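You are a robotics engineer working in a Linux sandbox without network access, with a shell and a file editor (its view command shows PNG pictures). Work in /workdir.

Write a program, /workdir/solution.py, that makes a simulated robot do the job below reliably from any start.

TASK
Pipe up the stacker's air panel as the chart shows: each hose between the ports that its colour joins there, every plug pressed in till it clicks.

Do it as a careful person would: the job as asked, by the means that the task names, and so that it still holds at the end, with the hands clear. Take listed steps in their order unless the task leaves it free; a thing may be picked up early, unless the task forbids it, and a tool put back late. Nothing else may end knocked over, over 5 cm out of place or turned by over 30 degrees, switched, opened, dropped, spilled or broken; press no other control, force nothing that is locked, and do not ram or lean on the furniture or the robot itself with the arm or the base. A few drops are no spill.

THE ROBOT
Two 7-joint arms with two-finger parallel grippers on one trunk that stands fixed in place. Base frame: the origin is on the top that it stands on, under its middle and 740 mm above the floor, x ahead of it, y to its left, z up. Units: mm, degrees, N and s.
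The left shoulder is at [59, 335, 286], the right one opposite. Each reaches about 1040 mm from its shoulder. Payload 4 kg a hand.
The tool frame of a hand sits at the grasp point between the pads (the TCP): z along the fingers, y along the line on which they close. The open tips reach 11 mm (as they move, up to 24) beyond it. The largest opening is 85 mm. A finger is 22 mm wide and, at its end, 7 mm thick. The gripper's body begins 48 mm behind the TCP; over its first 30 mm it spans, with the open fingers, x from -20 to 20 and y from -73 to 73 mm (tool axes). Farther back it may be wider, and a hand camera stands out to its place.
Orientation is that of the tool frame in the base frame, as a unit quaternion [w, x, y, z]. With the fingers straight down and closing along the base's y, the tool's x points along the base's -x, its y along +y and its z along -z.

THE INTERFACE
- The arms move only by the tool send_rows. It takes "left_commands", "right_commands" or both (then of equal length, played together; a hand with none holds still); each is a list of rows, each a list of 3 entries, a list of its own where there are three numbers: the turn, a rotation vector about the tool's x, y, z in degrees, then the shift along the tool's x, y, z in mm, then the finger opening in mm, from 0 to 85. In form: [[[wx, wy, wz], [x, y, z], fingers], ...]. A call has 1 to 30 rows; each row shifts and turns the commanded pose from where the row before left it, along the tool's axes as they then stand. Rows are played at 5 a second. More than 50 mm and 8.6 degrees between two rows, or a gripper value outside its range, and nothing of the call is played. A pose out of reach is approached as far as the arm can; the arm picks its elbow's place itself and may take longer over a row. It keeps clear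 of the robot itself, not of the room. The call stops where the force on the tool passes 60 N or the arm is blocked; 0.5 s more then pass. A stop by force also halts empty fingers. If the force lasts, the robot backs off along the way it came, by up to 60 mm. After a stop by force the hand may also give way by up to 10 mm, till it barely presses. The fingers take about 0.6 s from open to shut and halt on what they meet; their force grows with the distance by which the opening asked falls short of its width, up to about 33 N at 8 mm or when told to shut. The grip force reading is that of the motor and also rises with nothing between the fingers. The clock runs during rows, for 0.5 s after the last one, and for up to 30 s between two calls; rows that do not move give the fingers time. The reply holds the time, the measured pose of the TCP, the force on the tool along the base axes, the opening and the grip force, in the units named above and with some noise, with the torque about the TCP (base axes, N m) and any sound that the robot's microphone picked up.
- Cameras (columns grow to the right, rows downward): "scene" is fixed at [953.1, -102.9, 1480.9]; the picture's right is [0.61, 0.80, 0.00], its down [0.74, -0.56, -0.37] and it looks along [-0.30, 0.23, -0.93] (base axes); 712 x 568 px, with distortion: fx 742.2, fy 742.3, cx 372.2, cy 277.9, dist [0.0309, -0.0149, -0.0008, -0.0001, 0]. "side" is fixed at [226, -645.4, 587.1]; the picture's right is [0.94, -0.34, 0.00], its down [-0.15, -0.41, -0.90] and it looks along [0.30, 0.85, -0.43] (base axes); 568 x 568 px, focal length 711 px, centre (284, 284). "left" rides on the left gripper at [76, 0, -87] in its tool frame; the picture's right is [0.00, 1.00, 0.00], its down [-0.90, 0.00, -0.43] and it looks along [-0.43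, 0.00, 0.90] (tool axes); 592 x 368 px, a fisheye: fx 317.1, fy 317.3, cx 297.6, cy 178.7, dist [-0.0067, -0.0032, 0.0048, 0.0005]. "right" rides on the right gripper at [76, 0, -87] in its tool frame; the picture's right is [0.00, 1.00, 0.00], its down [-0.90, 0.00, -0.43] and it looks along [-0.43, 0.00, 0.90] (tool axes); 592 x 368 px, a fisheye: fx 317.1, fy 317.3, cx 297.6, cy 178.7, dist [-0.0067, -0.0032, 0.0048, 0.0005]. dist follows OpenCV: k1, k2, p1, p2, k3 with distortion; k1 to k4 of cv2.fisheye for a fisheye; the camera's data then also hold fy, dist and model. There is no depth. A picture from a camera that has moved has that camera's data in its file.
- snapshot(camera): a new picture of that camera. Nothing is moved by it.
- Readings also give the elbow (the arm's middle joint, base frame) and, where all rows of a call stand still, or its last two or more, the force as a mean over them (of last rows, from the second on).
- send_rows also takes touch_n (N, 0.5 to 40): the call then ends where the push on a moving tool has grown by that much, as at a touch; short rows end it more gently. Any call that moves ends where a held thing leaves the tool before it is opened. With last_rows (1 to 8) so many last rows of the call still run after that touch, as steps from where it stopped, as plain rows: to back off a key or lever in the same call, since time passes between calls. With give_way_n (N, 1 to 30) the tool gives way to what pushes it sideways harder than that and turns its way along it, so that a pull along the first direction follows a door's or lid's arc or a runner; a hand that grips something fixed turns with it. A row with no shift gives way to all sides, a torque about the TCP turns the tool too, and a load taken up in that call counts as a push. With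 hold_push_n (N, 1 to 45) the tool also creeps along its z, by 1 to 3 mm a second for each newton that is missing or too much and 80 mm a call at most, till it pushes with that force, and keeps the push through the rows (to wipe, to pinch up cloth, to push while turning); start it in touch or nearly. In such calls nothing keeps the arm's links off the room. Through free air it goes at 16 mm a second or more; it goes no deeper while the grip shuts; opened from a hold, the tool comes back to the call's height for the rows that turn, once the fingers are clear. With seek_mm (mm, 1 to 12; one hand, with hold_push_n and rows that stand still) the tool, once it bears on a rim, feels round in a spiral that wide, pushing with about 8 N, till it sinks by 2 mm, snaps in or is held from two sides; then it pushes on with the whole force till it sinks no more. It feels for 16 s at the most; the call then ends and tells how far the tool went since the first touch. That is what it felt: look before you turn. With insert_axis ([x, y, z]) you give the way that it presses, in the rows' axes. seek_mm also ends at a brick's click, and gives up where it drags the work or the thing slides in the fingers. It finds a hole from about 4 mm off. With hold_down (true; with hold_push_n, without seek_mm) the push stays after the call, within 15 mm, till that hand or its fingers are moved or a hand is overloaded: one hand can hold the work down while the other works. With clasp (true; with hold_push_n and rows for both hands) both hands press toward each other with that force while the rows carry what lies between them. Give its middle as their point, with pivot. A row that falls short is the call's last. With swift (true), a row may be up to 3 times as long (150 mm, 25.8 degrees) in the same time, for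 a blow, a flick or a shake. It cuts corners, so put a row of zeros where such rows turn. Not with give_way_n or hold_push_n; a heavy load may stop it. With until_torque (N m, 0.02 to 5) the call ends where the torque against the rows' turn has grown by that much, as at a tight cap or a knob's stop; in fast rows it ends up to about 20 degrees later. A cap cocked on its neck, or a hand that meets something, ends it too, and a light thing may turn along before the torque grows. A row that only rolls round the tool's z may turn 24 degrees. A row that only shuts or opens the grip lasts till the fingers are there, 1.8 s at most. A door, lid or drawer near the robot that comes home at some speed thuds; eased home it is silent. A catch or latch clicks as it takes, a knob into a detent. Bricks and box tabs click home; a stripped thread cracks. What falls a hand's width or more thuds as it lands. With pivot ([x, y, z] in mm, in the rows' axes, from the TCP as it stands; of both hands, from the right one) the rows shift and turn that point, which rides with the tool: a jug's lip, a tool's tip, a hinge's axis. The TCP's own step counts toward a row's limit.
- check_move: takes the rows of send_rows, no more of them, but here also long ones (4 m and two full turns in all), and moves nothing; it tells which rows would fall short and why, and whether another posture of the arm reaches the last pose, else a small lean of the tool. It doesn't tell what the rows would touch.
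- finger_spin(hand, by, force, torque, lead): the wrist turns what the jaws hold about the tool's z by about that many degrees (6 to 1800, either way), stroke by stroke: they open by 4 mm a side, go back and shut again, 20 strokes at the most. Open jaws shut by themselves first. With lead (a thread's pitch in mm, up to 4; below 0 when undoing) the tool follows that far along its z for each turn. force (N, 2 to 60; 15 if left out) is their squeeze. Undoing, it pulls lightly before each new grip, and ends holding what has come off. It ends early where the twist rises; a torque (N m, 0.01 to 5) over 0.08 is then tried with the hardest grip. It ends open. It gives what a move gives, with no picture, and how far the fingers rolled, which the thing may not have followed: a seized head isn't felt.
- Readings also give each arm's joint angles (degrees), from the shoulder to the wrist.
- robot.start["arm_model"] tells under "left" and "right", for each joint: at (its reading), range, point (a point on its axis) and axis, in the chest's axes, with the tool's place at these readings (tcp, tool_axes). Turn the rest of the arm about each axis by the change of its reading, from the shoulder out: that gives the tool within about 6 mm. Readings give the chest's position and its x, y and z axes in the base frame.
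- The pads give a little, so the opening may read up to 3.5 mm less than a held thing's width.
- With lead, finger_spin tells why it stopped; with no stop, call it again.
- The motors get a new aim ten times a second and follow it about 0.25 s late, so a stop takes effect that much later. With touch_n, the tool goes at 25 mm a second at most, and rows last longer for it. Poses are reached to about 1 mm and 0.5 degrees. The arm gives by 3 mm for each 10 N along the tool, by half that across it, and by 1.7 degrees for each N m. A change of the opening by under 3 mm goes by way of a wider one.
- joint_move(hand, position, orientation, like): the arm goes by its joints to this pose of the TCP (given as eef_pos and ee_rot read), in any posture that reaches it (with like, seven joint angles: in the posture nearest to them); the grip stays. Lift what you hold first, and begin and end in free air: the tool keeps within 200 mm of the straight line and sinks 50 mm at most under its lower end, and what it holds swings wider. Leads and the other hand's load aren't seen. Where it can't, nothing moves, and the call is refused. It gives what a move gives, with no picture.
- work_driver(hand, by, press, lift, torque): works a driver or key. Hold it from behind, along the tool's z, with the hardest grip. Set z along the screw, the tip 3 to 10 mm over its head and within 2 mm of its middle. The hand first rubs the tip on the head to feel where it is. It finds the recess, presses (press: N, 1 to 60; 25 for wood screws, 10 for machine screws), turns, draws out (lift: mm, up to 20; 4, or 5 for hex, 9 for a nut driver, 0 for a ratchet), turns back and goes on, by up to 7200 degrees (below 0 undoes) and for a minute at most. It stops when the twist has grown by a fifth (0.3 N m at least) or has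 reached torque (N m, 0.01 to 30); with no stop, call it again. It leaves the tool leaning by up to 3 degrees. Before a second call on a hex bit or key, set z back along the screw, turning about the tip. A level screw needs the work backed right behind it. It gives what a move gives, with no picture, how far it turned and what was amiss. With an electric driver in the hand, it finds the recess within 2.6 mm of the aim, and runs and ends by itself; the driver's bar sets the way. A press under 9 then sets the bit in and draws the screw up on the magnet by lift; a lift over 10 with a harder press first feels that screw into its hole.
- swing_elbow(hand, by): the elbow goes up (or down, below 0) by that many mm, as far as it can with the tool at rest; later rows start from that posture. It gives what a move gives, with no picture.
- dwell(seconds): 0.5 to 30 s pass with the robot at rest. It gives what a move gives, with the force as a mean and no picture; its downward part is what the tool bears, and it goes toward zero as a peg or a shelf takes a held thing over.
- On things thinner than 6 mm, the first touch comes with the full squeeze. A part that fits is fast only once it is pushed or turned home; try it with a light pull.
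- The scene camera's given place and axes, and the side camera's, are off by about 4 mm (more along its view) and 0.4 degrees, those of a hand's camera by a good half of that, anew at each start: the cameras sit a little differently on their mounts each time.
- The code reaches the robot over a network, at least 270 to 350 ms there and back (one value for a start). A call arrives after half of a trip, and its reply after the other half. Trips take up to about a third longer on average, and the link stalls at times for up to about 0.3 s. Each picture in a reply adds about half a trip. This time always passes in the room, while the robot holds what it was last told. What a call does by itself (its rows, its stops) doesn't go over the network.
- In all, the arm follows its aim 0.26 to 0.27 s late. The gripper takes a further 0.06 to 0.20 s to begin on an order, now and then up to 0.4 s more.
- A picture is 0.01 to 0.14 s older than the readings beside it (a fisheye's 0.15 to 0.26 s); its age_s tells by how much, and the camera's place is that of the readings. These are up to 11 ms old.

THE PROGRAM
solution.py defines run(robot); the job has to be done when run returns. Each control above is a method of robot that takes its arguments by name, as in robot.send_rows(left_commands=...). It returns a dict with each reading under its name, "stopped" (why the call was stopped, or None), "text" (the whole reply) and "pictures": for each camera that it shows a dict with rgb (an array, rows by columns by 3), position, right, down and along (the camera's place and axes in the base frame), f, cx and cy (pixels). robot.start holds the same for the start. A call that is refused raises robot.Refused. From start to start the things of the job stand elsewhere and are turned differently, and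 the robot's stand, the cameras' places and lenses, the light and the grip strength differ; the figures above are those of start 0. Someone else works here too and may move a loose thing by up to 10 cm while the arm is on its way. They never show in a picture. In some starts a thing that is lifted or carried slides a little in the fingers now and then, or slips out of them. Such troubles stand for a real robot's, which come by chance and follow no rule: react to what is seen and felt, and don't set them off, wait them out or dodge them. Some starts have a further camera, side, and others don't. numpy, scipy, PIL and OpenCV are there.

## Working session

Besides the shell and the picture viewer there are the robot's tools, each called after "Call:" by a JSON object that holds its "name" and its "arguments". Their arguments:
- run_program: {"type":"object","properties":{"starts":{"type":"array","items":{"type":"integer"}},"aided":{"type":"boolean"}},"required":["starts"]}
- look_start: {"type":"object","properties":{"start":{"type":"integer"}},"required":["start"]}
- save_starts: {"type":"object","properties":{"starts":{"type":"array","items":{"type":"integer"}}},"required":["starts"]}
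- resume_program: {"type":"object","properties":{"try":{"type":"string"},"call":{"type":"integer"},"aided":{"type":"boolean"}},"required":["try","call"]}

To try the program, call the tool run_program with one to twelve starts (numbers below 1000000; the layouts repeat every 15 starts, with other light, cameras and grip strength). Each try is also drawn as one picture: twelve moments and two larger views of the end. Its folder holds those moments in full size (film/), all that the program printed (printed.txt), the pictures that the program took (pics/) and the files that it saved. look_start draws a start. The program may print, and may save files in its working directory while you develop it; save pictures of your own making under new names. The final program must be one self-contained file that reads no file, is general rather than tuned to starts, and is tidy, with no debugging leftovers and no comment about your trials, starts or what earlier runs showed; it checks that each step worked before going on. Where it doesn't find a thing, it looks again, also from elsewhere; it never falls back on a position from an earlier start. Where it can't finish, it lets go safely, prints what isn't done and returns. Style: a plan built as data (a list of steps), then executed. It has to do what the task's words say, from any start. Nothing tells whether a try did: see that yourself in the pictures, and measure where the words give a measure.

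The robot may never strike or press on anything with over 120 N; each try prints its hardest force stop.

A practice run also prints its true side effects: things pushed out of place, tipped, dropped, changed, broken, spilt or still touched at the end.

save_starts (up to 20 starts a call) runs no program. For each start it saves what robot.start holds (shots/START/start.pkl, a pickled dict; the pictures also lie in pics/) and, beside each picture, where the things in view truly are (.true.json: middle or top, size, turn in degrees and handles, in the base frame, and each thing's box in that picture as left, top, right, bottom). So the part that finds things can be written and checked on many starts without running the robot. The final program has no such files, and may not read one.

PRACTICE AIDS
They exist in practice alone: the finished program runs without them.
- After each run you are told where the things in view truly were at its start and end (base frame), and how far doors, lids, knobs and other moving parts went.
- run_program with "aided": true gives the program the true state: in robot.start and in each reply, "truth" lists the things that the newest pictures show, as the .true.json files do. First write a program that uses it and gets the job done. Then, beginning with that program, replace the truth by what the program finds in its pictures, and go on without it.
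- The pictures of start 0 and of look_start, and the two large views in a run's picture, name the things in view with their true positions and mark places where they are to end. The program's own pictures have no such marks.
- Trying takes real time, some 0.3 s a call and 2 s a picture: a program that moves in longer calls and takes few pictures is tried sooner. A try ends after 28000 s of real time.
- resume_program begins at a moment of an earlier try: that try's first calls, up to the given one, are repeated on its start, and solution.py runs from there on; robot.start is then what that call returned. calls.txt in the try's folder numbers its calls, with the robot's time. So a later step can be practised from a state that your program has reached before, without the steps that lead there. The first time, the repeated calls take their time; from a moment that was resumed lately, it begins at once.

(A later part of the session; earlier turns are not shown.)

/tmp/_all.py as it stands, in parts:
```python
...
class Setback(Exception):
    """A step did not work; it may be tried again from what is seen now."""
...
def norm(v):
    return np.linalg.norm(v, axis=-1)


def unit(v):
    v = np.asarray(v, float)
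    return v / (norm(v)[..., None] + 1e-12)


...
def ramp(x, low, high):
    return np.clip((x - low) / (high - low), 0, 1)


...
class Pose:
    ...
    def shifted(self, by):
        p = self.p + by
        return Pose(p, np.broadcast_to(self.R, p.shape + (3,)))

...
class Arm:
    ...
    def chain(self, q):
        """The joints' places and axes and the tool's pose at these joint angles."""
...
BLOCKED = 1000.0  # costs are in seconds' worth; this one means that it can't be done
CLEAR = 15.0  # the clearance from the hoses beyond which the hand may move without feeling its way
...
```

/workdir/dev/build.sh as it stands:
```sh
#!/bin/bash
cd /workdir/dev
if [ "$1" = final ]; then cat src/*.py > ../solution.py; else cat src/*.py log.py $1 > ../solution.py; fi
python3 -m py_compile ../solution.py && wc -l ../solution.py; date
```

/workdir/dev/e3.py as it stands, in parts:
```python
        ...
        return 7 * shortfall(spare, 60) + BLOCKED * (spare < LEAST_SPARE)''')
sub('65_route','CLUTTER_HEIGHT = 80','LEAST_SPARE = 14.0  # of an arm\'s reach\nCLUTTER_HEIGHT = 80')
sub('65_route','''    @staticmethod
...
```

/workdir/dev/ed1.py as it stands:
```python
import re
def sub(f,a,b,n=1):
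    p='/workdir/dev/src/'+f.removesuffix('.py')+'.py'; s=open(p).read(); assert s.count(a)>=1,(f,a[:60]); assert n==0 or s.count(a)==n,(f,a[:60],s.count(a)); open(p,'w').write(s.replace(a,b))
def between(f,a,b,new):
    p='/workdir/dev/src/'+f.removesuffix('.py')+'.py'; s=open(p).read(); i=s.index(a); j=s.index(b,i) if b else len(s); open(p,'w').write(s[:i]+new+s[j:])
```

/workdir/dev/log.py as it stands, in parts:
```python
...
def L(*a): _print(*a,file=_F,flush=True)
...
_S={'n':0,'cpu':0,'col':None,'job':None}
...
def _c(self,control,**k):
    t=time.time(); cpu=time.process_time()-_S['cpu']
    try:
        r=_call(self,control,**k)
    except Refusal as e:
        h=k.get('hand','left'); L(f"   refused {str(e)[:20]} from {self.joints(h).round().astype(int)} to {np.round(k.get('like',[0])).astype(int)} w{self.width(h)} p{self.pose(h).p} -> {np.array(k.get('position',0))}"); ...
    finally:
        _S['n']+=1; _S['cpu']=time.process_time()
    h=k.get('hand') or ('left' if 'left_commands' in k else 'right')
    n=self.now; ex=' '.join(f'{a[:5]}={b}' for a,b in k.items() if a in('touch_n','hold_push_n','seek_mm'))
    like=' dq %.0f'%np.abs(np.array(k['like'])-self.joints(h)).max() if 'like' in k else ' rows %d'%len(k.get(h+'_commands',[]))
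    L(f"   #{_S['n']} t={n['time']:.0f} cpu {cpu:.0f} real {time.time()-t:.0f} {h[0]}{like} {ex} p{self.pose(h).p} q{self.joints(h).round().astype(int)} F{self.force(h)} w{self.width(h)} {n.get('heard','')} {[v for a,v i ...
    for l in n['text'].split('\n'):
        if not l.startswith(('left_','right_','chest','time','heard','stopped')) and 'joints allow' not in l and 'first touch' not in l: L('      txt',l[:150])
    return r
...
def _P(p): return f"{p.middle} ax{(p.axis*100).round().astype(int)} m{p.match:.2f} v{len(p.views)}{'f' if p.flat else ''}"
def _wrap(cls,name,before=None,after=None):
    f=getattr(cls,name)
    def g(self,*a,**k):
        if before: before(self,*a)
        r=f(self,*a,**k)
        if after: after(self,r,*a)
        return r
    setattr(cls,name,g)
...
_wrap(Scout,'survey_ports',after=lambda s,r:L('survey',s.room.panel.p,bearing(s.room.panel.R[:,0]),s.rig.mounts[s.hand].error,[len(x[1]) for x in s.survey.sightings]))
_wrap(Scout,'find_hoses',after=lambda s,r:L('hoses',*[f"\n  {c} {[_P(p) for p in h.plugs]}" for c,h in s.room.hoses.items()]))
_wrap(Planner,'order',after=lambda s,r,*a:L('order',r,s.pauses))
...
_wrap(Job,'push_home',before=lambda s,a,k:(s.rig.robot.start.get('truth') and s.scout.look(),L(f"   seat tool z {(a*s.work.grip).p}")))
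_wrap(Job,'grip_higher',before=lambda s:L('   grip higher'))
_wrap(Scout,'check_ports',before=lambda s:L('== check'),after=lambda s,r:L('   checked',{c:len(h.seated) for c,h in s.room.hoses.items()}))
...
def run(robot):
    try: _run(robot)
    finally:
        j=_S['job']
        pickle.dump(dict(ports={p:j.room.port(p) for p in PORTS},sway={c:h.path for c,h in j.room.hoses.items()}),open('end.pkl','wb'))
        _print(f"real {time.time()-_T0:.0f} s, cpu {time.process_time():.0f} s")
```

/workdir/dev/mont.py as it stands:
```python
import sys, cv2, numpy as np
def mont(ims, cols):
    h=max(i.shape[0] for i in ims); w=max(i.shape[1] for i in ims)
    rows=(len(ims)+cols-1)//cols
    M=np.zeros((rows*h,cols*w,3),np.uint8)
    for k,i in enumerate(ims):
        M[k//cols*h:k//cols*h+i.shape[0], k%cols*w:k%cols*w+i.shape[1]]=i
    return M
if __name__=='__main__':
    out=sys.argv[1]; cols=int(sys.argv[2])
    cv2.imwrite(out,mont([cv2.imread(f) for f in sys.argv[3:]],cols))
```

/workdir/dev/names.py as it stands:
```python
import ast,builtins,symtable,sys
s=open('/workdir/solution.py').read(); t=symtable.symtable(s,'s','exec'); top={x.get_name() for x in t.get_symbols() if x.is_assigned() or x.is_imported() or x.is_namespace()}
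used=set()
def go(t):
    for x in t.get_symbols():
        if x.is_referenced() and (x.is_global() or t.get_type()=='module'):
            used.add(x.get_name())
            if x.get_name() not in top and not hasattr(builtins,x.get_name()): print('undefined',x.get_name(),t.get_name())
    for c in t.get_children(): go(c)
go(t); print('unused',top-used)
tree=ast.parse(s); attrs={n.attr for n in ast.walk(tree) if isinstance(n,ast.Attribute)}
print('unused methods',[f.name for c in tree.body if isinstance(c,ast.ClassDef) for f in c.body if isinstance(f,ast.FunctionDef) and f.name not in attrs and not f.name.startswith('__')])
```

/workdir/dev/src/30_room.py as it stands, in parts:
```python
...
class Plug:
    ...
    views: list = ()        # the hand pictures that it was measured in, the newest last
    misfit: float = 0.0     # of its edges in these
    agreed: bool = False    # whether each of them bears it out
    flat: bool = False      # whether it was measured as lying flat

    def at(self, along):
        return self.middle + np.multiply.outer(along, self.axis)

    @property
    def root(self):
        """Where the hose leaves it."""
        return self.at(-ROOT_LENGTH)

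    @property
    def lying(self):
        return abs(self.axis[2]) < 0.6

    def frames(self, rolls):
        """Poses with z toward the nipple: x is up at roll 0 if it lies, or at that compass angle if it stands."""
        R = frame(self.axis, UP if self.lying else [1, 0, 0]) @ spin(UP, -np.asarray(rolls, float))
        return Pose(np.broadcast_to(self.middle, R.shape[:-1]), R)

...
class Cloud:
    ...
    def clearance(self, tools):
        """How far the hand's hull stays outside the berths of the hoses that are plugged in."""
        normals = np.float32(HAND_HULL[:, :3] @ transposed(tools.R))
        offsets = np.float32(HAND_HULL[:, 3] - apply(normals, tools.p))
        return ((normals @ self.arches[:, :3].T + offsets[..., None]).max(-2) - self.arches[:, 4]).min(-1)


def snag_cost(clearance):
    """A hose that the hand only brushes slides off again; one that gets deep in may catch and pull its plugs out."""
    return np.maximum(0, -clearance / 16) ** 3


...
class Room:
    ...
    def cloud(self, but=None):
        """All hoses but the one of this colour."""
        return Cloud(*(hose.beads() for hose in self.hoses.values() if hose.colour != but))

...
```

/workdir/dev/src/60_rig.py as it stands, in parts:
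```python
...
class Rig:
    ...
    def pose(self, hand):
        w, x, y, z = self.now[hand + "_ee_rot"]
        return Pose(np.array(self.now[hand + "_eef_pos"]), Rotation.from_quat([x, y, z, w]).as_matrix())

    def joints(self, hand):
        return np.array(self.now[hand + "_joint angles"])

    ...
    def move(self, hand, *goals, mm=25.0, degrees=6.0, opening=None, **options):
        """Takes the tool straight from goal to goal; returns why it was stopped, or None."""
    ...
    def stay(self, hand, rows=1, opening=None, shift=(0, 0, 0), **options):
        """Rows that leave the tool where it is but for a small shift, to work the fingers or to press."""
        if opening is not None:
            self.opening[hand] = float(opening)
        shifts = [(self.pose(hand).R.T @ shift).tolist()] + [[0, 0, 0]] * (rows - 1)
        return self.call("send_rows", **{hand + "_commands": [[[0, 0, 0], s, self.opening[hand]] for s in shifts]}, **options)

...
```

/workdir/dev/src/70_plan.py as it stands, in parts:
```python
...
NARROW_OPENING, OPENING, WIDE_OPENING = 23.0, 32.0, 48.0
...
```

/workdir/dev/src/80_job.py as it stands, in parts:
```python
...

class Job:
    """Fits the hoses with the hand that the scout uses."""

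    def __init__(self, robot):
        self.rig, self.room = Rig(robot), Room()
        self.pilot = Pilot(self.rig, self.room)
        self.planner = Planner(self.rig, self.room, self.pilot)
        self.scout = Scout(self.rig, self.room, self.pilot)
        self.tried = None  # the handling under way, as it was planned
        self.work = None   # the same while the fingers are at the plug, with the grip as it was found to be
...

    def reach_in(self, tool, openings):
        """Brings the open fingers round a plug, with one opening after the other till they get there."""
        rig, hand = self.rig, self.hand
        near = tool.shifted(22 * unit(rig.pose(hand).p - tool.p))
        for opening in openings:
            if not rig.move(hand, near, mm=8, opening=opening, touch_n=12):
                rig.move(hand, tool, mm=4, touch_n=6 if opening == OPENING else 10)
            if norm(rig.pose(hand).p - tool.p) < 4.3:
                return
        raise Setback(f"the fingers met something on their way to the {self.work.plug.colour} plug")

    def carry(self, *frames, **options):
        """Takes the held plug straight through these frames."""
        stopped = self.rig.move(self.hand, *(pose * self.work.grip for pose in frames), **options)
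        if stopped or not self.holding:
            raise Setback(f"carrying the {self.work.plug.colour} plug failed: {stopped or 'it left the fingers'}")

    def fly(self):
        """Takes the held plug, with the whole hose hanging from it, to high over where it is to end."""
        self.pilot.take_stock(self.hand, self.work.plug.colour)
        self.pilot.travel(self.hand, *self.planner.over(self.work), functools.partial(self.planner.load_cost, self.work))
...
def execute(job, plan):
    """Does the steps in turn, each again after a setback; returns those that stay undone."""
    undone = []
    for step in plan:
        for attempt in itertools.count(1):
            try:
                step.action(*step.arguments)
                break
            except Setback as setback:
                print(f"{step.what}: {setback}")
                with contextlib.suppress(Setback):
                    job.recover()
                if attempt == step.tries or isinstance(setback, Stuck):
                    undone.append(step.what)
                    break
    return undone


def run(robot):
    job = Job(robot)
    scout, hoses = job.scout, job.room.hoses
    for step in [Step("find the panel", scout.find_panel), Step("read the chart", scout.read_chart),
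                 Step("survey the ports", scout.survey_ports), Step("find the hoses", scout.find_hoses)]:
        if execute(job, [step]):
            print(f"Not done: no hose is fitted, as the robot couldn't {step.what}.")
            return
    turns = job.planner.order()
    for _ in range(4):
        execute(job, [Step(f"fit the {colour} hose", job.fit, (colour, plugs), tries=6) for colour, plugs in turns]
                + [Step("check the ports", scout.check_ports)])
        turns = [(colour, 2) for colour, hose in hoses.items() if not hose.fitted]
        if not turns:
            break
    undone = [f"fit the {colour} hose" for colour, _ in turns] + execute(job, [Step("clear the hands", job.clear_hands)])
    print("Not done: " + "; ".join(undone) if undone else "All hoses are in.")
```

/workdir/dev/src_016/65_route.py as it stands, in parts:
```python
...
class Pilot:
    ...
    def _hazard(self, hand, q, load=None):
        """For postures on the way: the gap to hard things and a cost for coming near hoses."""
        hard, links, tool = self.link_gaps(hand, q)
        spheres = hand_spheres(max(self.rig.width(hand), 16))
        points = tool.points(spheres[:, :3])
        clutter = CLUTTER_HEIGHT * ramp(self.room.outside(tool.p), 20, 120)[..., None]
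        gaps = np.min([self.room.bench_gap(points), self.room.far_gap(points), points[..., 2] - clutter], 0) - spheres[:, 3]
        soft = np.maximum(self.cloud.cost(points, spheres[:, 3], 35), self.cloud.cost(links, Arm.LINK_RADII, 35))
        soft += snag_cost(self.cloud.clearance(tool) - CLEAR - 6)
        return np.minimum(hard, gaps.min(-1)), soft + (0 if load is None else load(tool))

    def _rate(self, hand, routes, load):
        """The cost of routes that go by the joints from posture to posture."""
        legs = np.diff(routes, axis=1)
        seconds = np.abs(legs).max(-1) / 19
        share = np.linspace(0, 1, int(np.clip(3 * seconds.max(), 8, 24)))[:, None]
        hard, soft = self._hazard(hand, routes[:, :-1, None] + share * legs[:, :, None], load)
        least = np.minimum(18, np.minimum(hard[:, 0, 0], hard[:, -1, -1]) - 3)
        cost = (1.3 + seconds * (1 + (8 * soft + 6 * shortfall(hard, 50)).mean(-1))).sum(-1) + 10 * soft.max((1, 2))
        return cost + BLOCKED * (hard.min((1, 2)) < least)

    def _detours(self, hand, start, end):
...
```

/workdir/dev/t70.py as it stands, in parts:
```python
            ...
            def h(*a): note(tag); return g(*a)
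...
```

```bash
cd /workdir/dev; cat > e17e.py <<'EOF'
from ed1 import *
sub('65_route','''        soft += snag_cost(self.cloud.clearance(tool) - CLEAR - 6)
''','''        soft += snag_cost(self.cloud.clearance(tool) - CLEAR - 6) + 0.4 * ramp(tool.R[..., 2, 2], -0.15, 0.2)
''')
sub('65_route','''        """The cost of routes that go by the joints from posture to posture."""
''','''        """The cost of routes that go by the joints from posture to posture; where the wrist bends over, the elbow may stray."""
''')
sub('65_route','''        return cost + BLOCKED * (hard.min((1, 2)) < least)
''','''        by_mast = ramp(norm(self.rig.arms[hand].chain(routes)[0][..., 3, :2]), 270, 200)
        bent_over = (routes[:, :-1, 5] * routes[:, 1:, 5] < 0) * (1.5 + 12 * np.maximum(by_mast[:, :-1], by_mast[:, 1:]))
        return cost + bent_over.sum(-1) + BLOCKED * (hard.min((1, 2)) < least)
''')
between('80_job','    def reach_in(self, tool, openings):','    def carry(self','''    def reach_in(self, tool, openings):
        """Brings the open fingers round a plug, with one opening after the other, and at last shoves a close neighbour aside."""
        rig, hand = self.rig, self.hand
        near = tool.shifted(22 * unit(rig.pose(hand).p - tool.p))

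        def short():
            return norm(rig.pose(hand).p - tool.p)

        for opening in openings:
            if not rig.move(hand, near, mm=8, opening=opening, touch_n=12):
                rig.move(hand, tool, mm=4, touch_n=6 if opening == OPENING else 10)
            if short() < 4.3:
                return
        if short() < 13 and self.work.plug.lying:
            rig.stay(hand, opening=OPENING + 4)
            rig.move(hand, tool, mm=3, touch_n=6)
        if short() >= 4.3:
            raise Setback(f"the fingers met something on their way to the {self.work.plug.colour} plug")

''')
sub('80_job','''class Job:
''','''PATIENCE = 3000.0  # the time after which no step is tried again


class Job:
''')
sub('80_job','''    @property
    def holding(self):''','''    @property
    def overdue(self):
        return self.rig.now["time"] > PATIENCE

    @property
    def holding(self):''')
sub('80_job','if attempt == step.tries or isinstance(setback, Stuck):','if attempt == step.tries or isinstance(setback, Stuck) or job.overdue:')
sub('80_job','        if not turns:\n','        if not turns or job.overdue:\n')
s=open('log.py').read()
s=s.replace("""        pickle.dump(dict(ports""","""        if j.room.panel is not None: pickle.dump(dict(ports""")
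s=s.replace("""    t=time.time(); cpu=time.process_time()-_S['cpu']
    try:""","""    t=time.time(); cpu=time.process_time()-_S['cpu']
    if t-_T0>3900: raise TimeoutError('dev limit')
    try:""")
s=s.replace("""    L(f"   #{_S['n']} t=""","""    if 'like' in k and np.abs(np.array(k['like'])-self.joints(h)).max()>20: like+=f" like {np.round(k['like']).astype(int)}"
    L(f"   #{_S['n']} t=""")
s=s.replace("""_wrap(Job,'grip_higher'""","""_wrap(Rig,'weigh',after=lambda s,r,*a:L(f'   weigh {r:.2f}'))
_wrap(Room,'burden',after=lambda s,r,h,p,*a:r and not a and L(f'   burden {h.colour} {p.middle} {r:.2f}'))
_wrap(Job,'grip_higher'""")
s=s.replace("{[_P(p) for p in h.plugs]}\" for c,h in s.room.hoses.items()]","{[_P(p) for p in h.plugs]} under {set(dict(h.under))}\" for c,h in s.room.hoses.items()]")
open('log.py','w').write(s)
EOF
python3 e17e.py; ./build.sh; python3 names.py; cat t70.py | head -60
```

```text
3007 ../solution.py
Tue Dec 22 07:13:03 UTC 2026
unused {'traceback'}
unused methods []
from t10 import *
import fake, lib
def go(s,verbose=False):
    f,rig,room,pilot,pl,ch=setup(s)
    known = [room.panel.points([(x, y, 0) for x in PANEL_BLOCKS[0, :2] for y in PANEL_BLOCKS[0, 2:4]]),room.chart.points([[-CHART_HALF_WIDTH, 0, 0], [CHART_HALF_WIDTH, 0, 0]])]
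    room.claim(np.concatenate(known + [hose.curve() for hose in room.hoses.values()]))
    job=Job(f); job.rig,job.room,job.pilot,job.planner=rig,room,pilot,pl; sc=job.scout=Scout(rig,room,pilot); sc.surveyed=set(HANDS); pilot.park('right')
    def ref(h,*a):
        for p in h.loose: p.match=1; p.flat=True
        h.path=usual_curve(*h.plugs)
        return h.loose
    sc.refresh=sc.locate=ref; sc.look=sc.scene=lambda:None; sc.gaping=lambda *a:False
    sc.hanging=sc.partner=lambda c,p,*a:Plug(c,p*[1,1,0]+80*heading(bearing(job.held.R[:,0])+job.work.bend)+29*UP,-UP,1.)
    job.last_look=lambda h,e:e
    lib.trace_hose=lambda *a:0
    sr,jm=f.send_rows,f.joint_move; out=[]; worst={}
    def send(**k):
        r=sr(**k); r['heard']=''
        if k.get('hold_push_n')==22: r['heard']='snap'
        return r
    def jmove(**k):
        if job.holding:
            h=k['hand']; tools=rig.arms[h].chain(line(rig.joints(h),k['like'],20))[2]; fr=tools*job.work.grip.inverse(); P=hang(fr,job.work.bend)
            it=(P[...,3:,:]-tools.p[...,None,:])@tools.R
            for n,v in dict(b=room.bench_gap(P).min(),c=room.chart_gap(P).min(),r=room.far_gap(P).min(),h=pilot.cloud.tree.query(P.reshape(-1,3))[0].min(),d=(it@HAND_HULL[:,:3].T+HAND_HULL[:,3]).max(-1).min()).items(): worst[n]=min(worst.get(n,99),v)
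        return jm(**k)
    f.send_rows=send; f.joint_move=jmove
    def note(tag):
        w=job.work; out.append(f"{w.plug.colour[:3]}{tag}{w.hand[0]}"+(f" b{w.back}" if w.back else '')+f" {w.cost:.0f}"+(f" T{angle_between(w.way[-1].R[:,2],-UP):.0f}" if worst else '')+''.join(f' {n}{v:.0f}!' for n,v in worst.items() if v<dict(b=5,c=25,r=0,h=20,d=0)[n])); worst.clear()
    for n,tag in (('set_down','S'),('press_in','+')):
        def w(tag=tag,g=getattr(job,n)):
            def h(*a): note(tag); return g(*a)
            return h
        setattr(job,n,w())
    t=time.time(); turns=pl.order()
    und=execute(job,[Step(c,job.fit,(c,n),3) for c,n in turns])
    print(s,f'cpu {time.time()-t:.0f} sim {f.t:.0f}',und,' | '.join(out),flush=True)
for s in sys.argv[1:]: go(int(s))
```

```bash
cd /workdir/dev; export OMP_NUM_THREADS=1 OPENBLAS_NUM_THREADS=1; cat lib.py | head -20; (python3 t70.py 14 > o14.txt 2>&1 &) ; python3 t70.py 8 > o8.txt 2>&1; sleep 20; tail -5 o14.txt o8.txt
```

```text
import glob, pickle, json, time, sys, os
_src=''.join(open(f).read() for f in sorted(glob.glob('/workdir/dev/src/*.py')))
open('/tmp/_all.py','w').write(_src)
exec(compile(_src,'/tmp/_all.py','exec'))
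np.set_printoptions(precision=2, suppress=True, linewidth=170)
from mont import mont
def start(s): return pickle.load(open(f'/workdir/shots/{s}/start.pkl','rb'))
def truth(s,cam='scene'): return json.load(open(f'/workdir/shots/{s}/pics/000_{cam}.true.json'))['things']
def save(name,im): cv2.imwrite('/workdir/dev/'+name+'.png',np.clip(im,0,255).astype(np.uint8)[...,::-1])
def q2R(q): return Rotation.from_quat([q[1],q[2],q[3],q[0]]).as_matrix()
def readlog(run):
    out=[]
    with open(f'/workdir/runs/{run}/log.pkl','rb') as f:
        while True:
            try: d=pickle.load(f)
            except EOFError: break
            d['pic']['rgb']=cv2.imdecode(d['pic']['rgb'],-1); out.append(d)
    return out
def views(run,err=None):
    mounts={h:Mount([2.5]*3+[.3]*3) for h in HANDS}; mounts['scene']=Mount([6]*3+[.5]*3); mounts['side']=Mount([6]*3+[.5]*3)
tail: option used in invalid context -- 5
```

```bash
cd /workdir/dev; sleep 15; cat o14.txt | tail -n 8; cat o8.txt | tail -n 8; ./build.sh; cp -r src src_017
```

```text
14 cpu 201 sim 404 [] gre+l 11 T27 | gre+l 2 | yel+l 24 T59 | yel+l 19 | blu+l 13 T27 | blu+l 2 | blaSl 8 T59 | bla+l 9 T27 | bla+l 5 | red+l 16 T0 | red+l 7
      !! short [ 87.66  29.22  77.98 102.02 175.33 -45.86 -45.39]
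      !! short [ 88.2   28.61  78.71 100.81 175.89 -47.46 -45.35]
      !! short [ 88.69  28.02  79.4   99.55 176.43 -49.07 -45.3 ]
8 cpu 304 sim 532 [] blaSl 23 T59 | bla+l 16 T90 | redSl b45 59 T90 | red+l 15 T27 | red+l 13 | bla+l 13 | yel+l 15 T90 | yel+l 2 | gre+l 29 T90 | gre+l 8 | blu+l 10 T59 | blu+l 5
3007 ../solution.py
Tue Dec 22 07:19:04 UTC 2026
```

```bash
cd /workdir/dev; head -n 5 o8.txt; wc -l o8.txt; grep -n "short" fake.py
```

```text
      !! short [ 87.66  29.22  77.98 102.02 175.33 -45.86 -45.39]
      !! short [ 88.2   28.61  78.71 100.81 175.89 -47.46 -45.35]
      !! short [ 88.69  28.02  79.4   99.55 176.43 -49.07 -45.3 ]
8 cpu 304 sim 532 [] blaSl 23 T59 | bla+l 16 T90 | redSl b45 59 T90 | red+l 15 T27 | red+l 13 | bla+l 13 | yel+l 15 T90 | yel+l 2 | gre+l 29 T90 | gre+l 8 | blu+l 10 T59 | blu+l 5
4 o8.txt
18:            if not ok or s.arms[h].margin(q)<0: print('      !! short',q)
```

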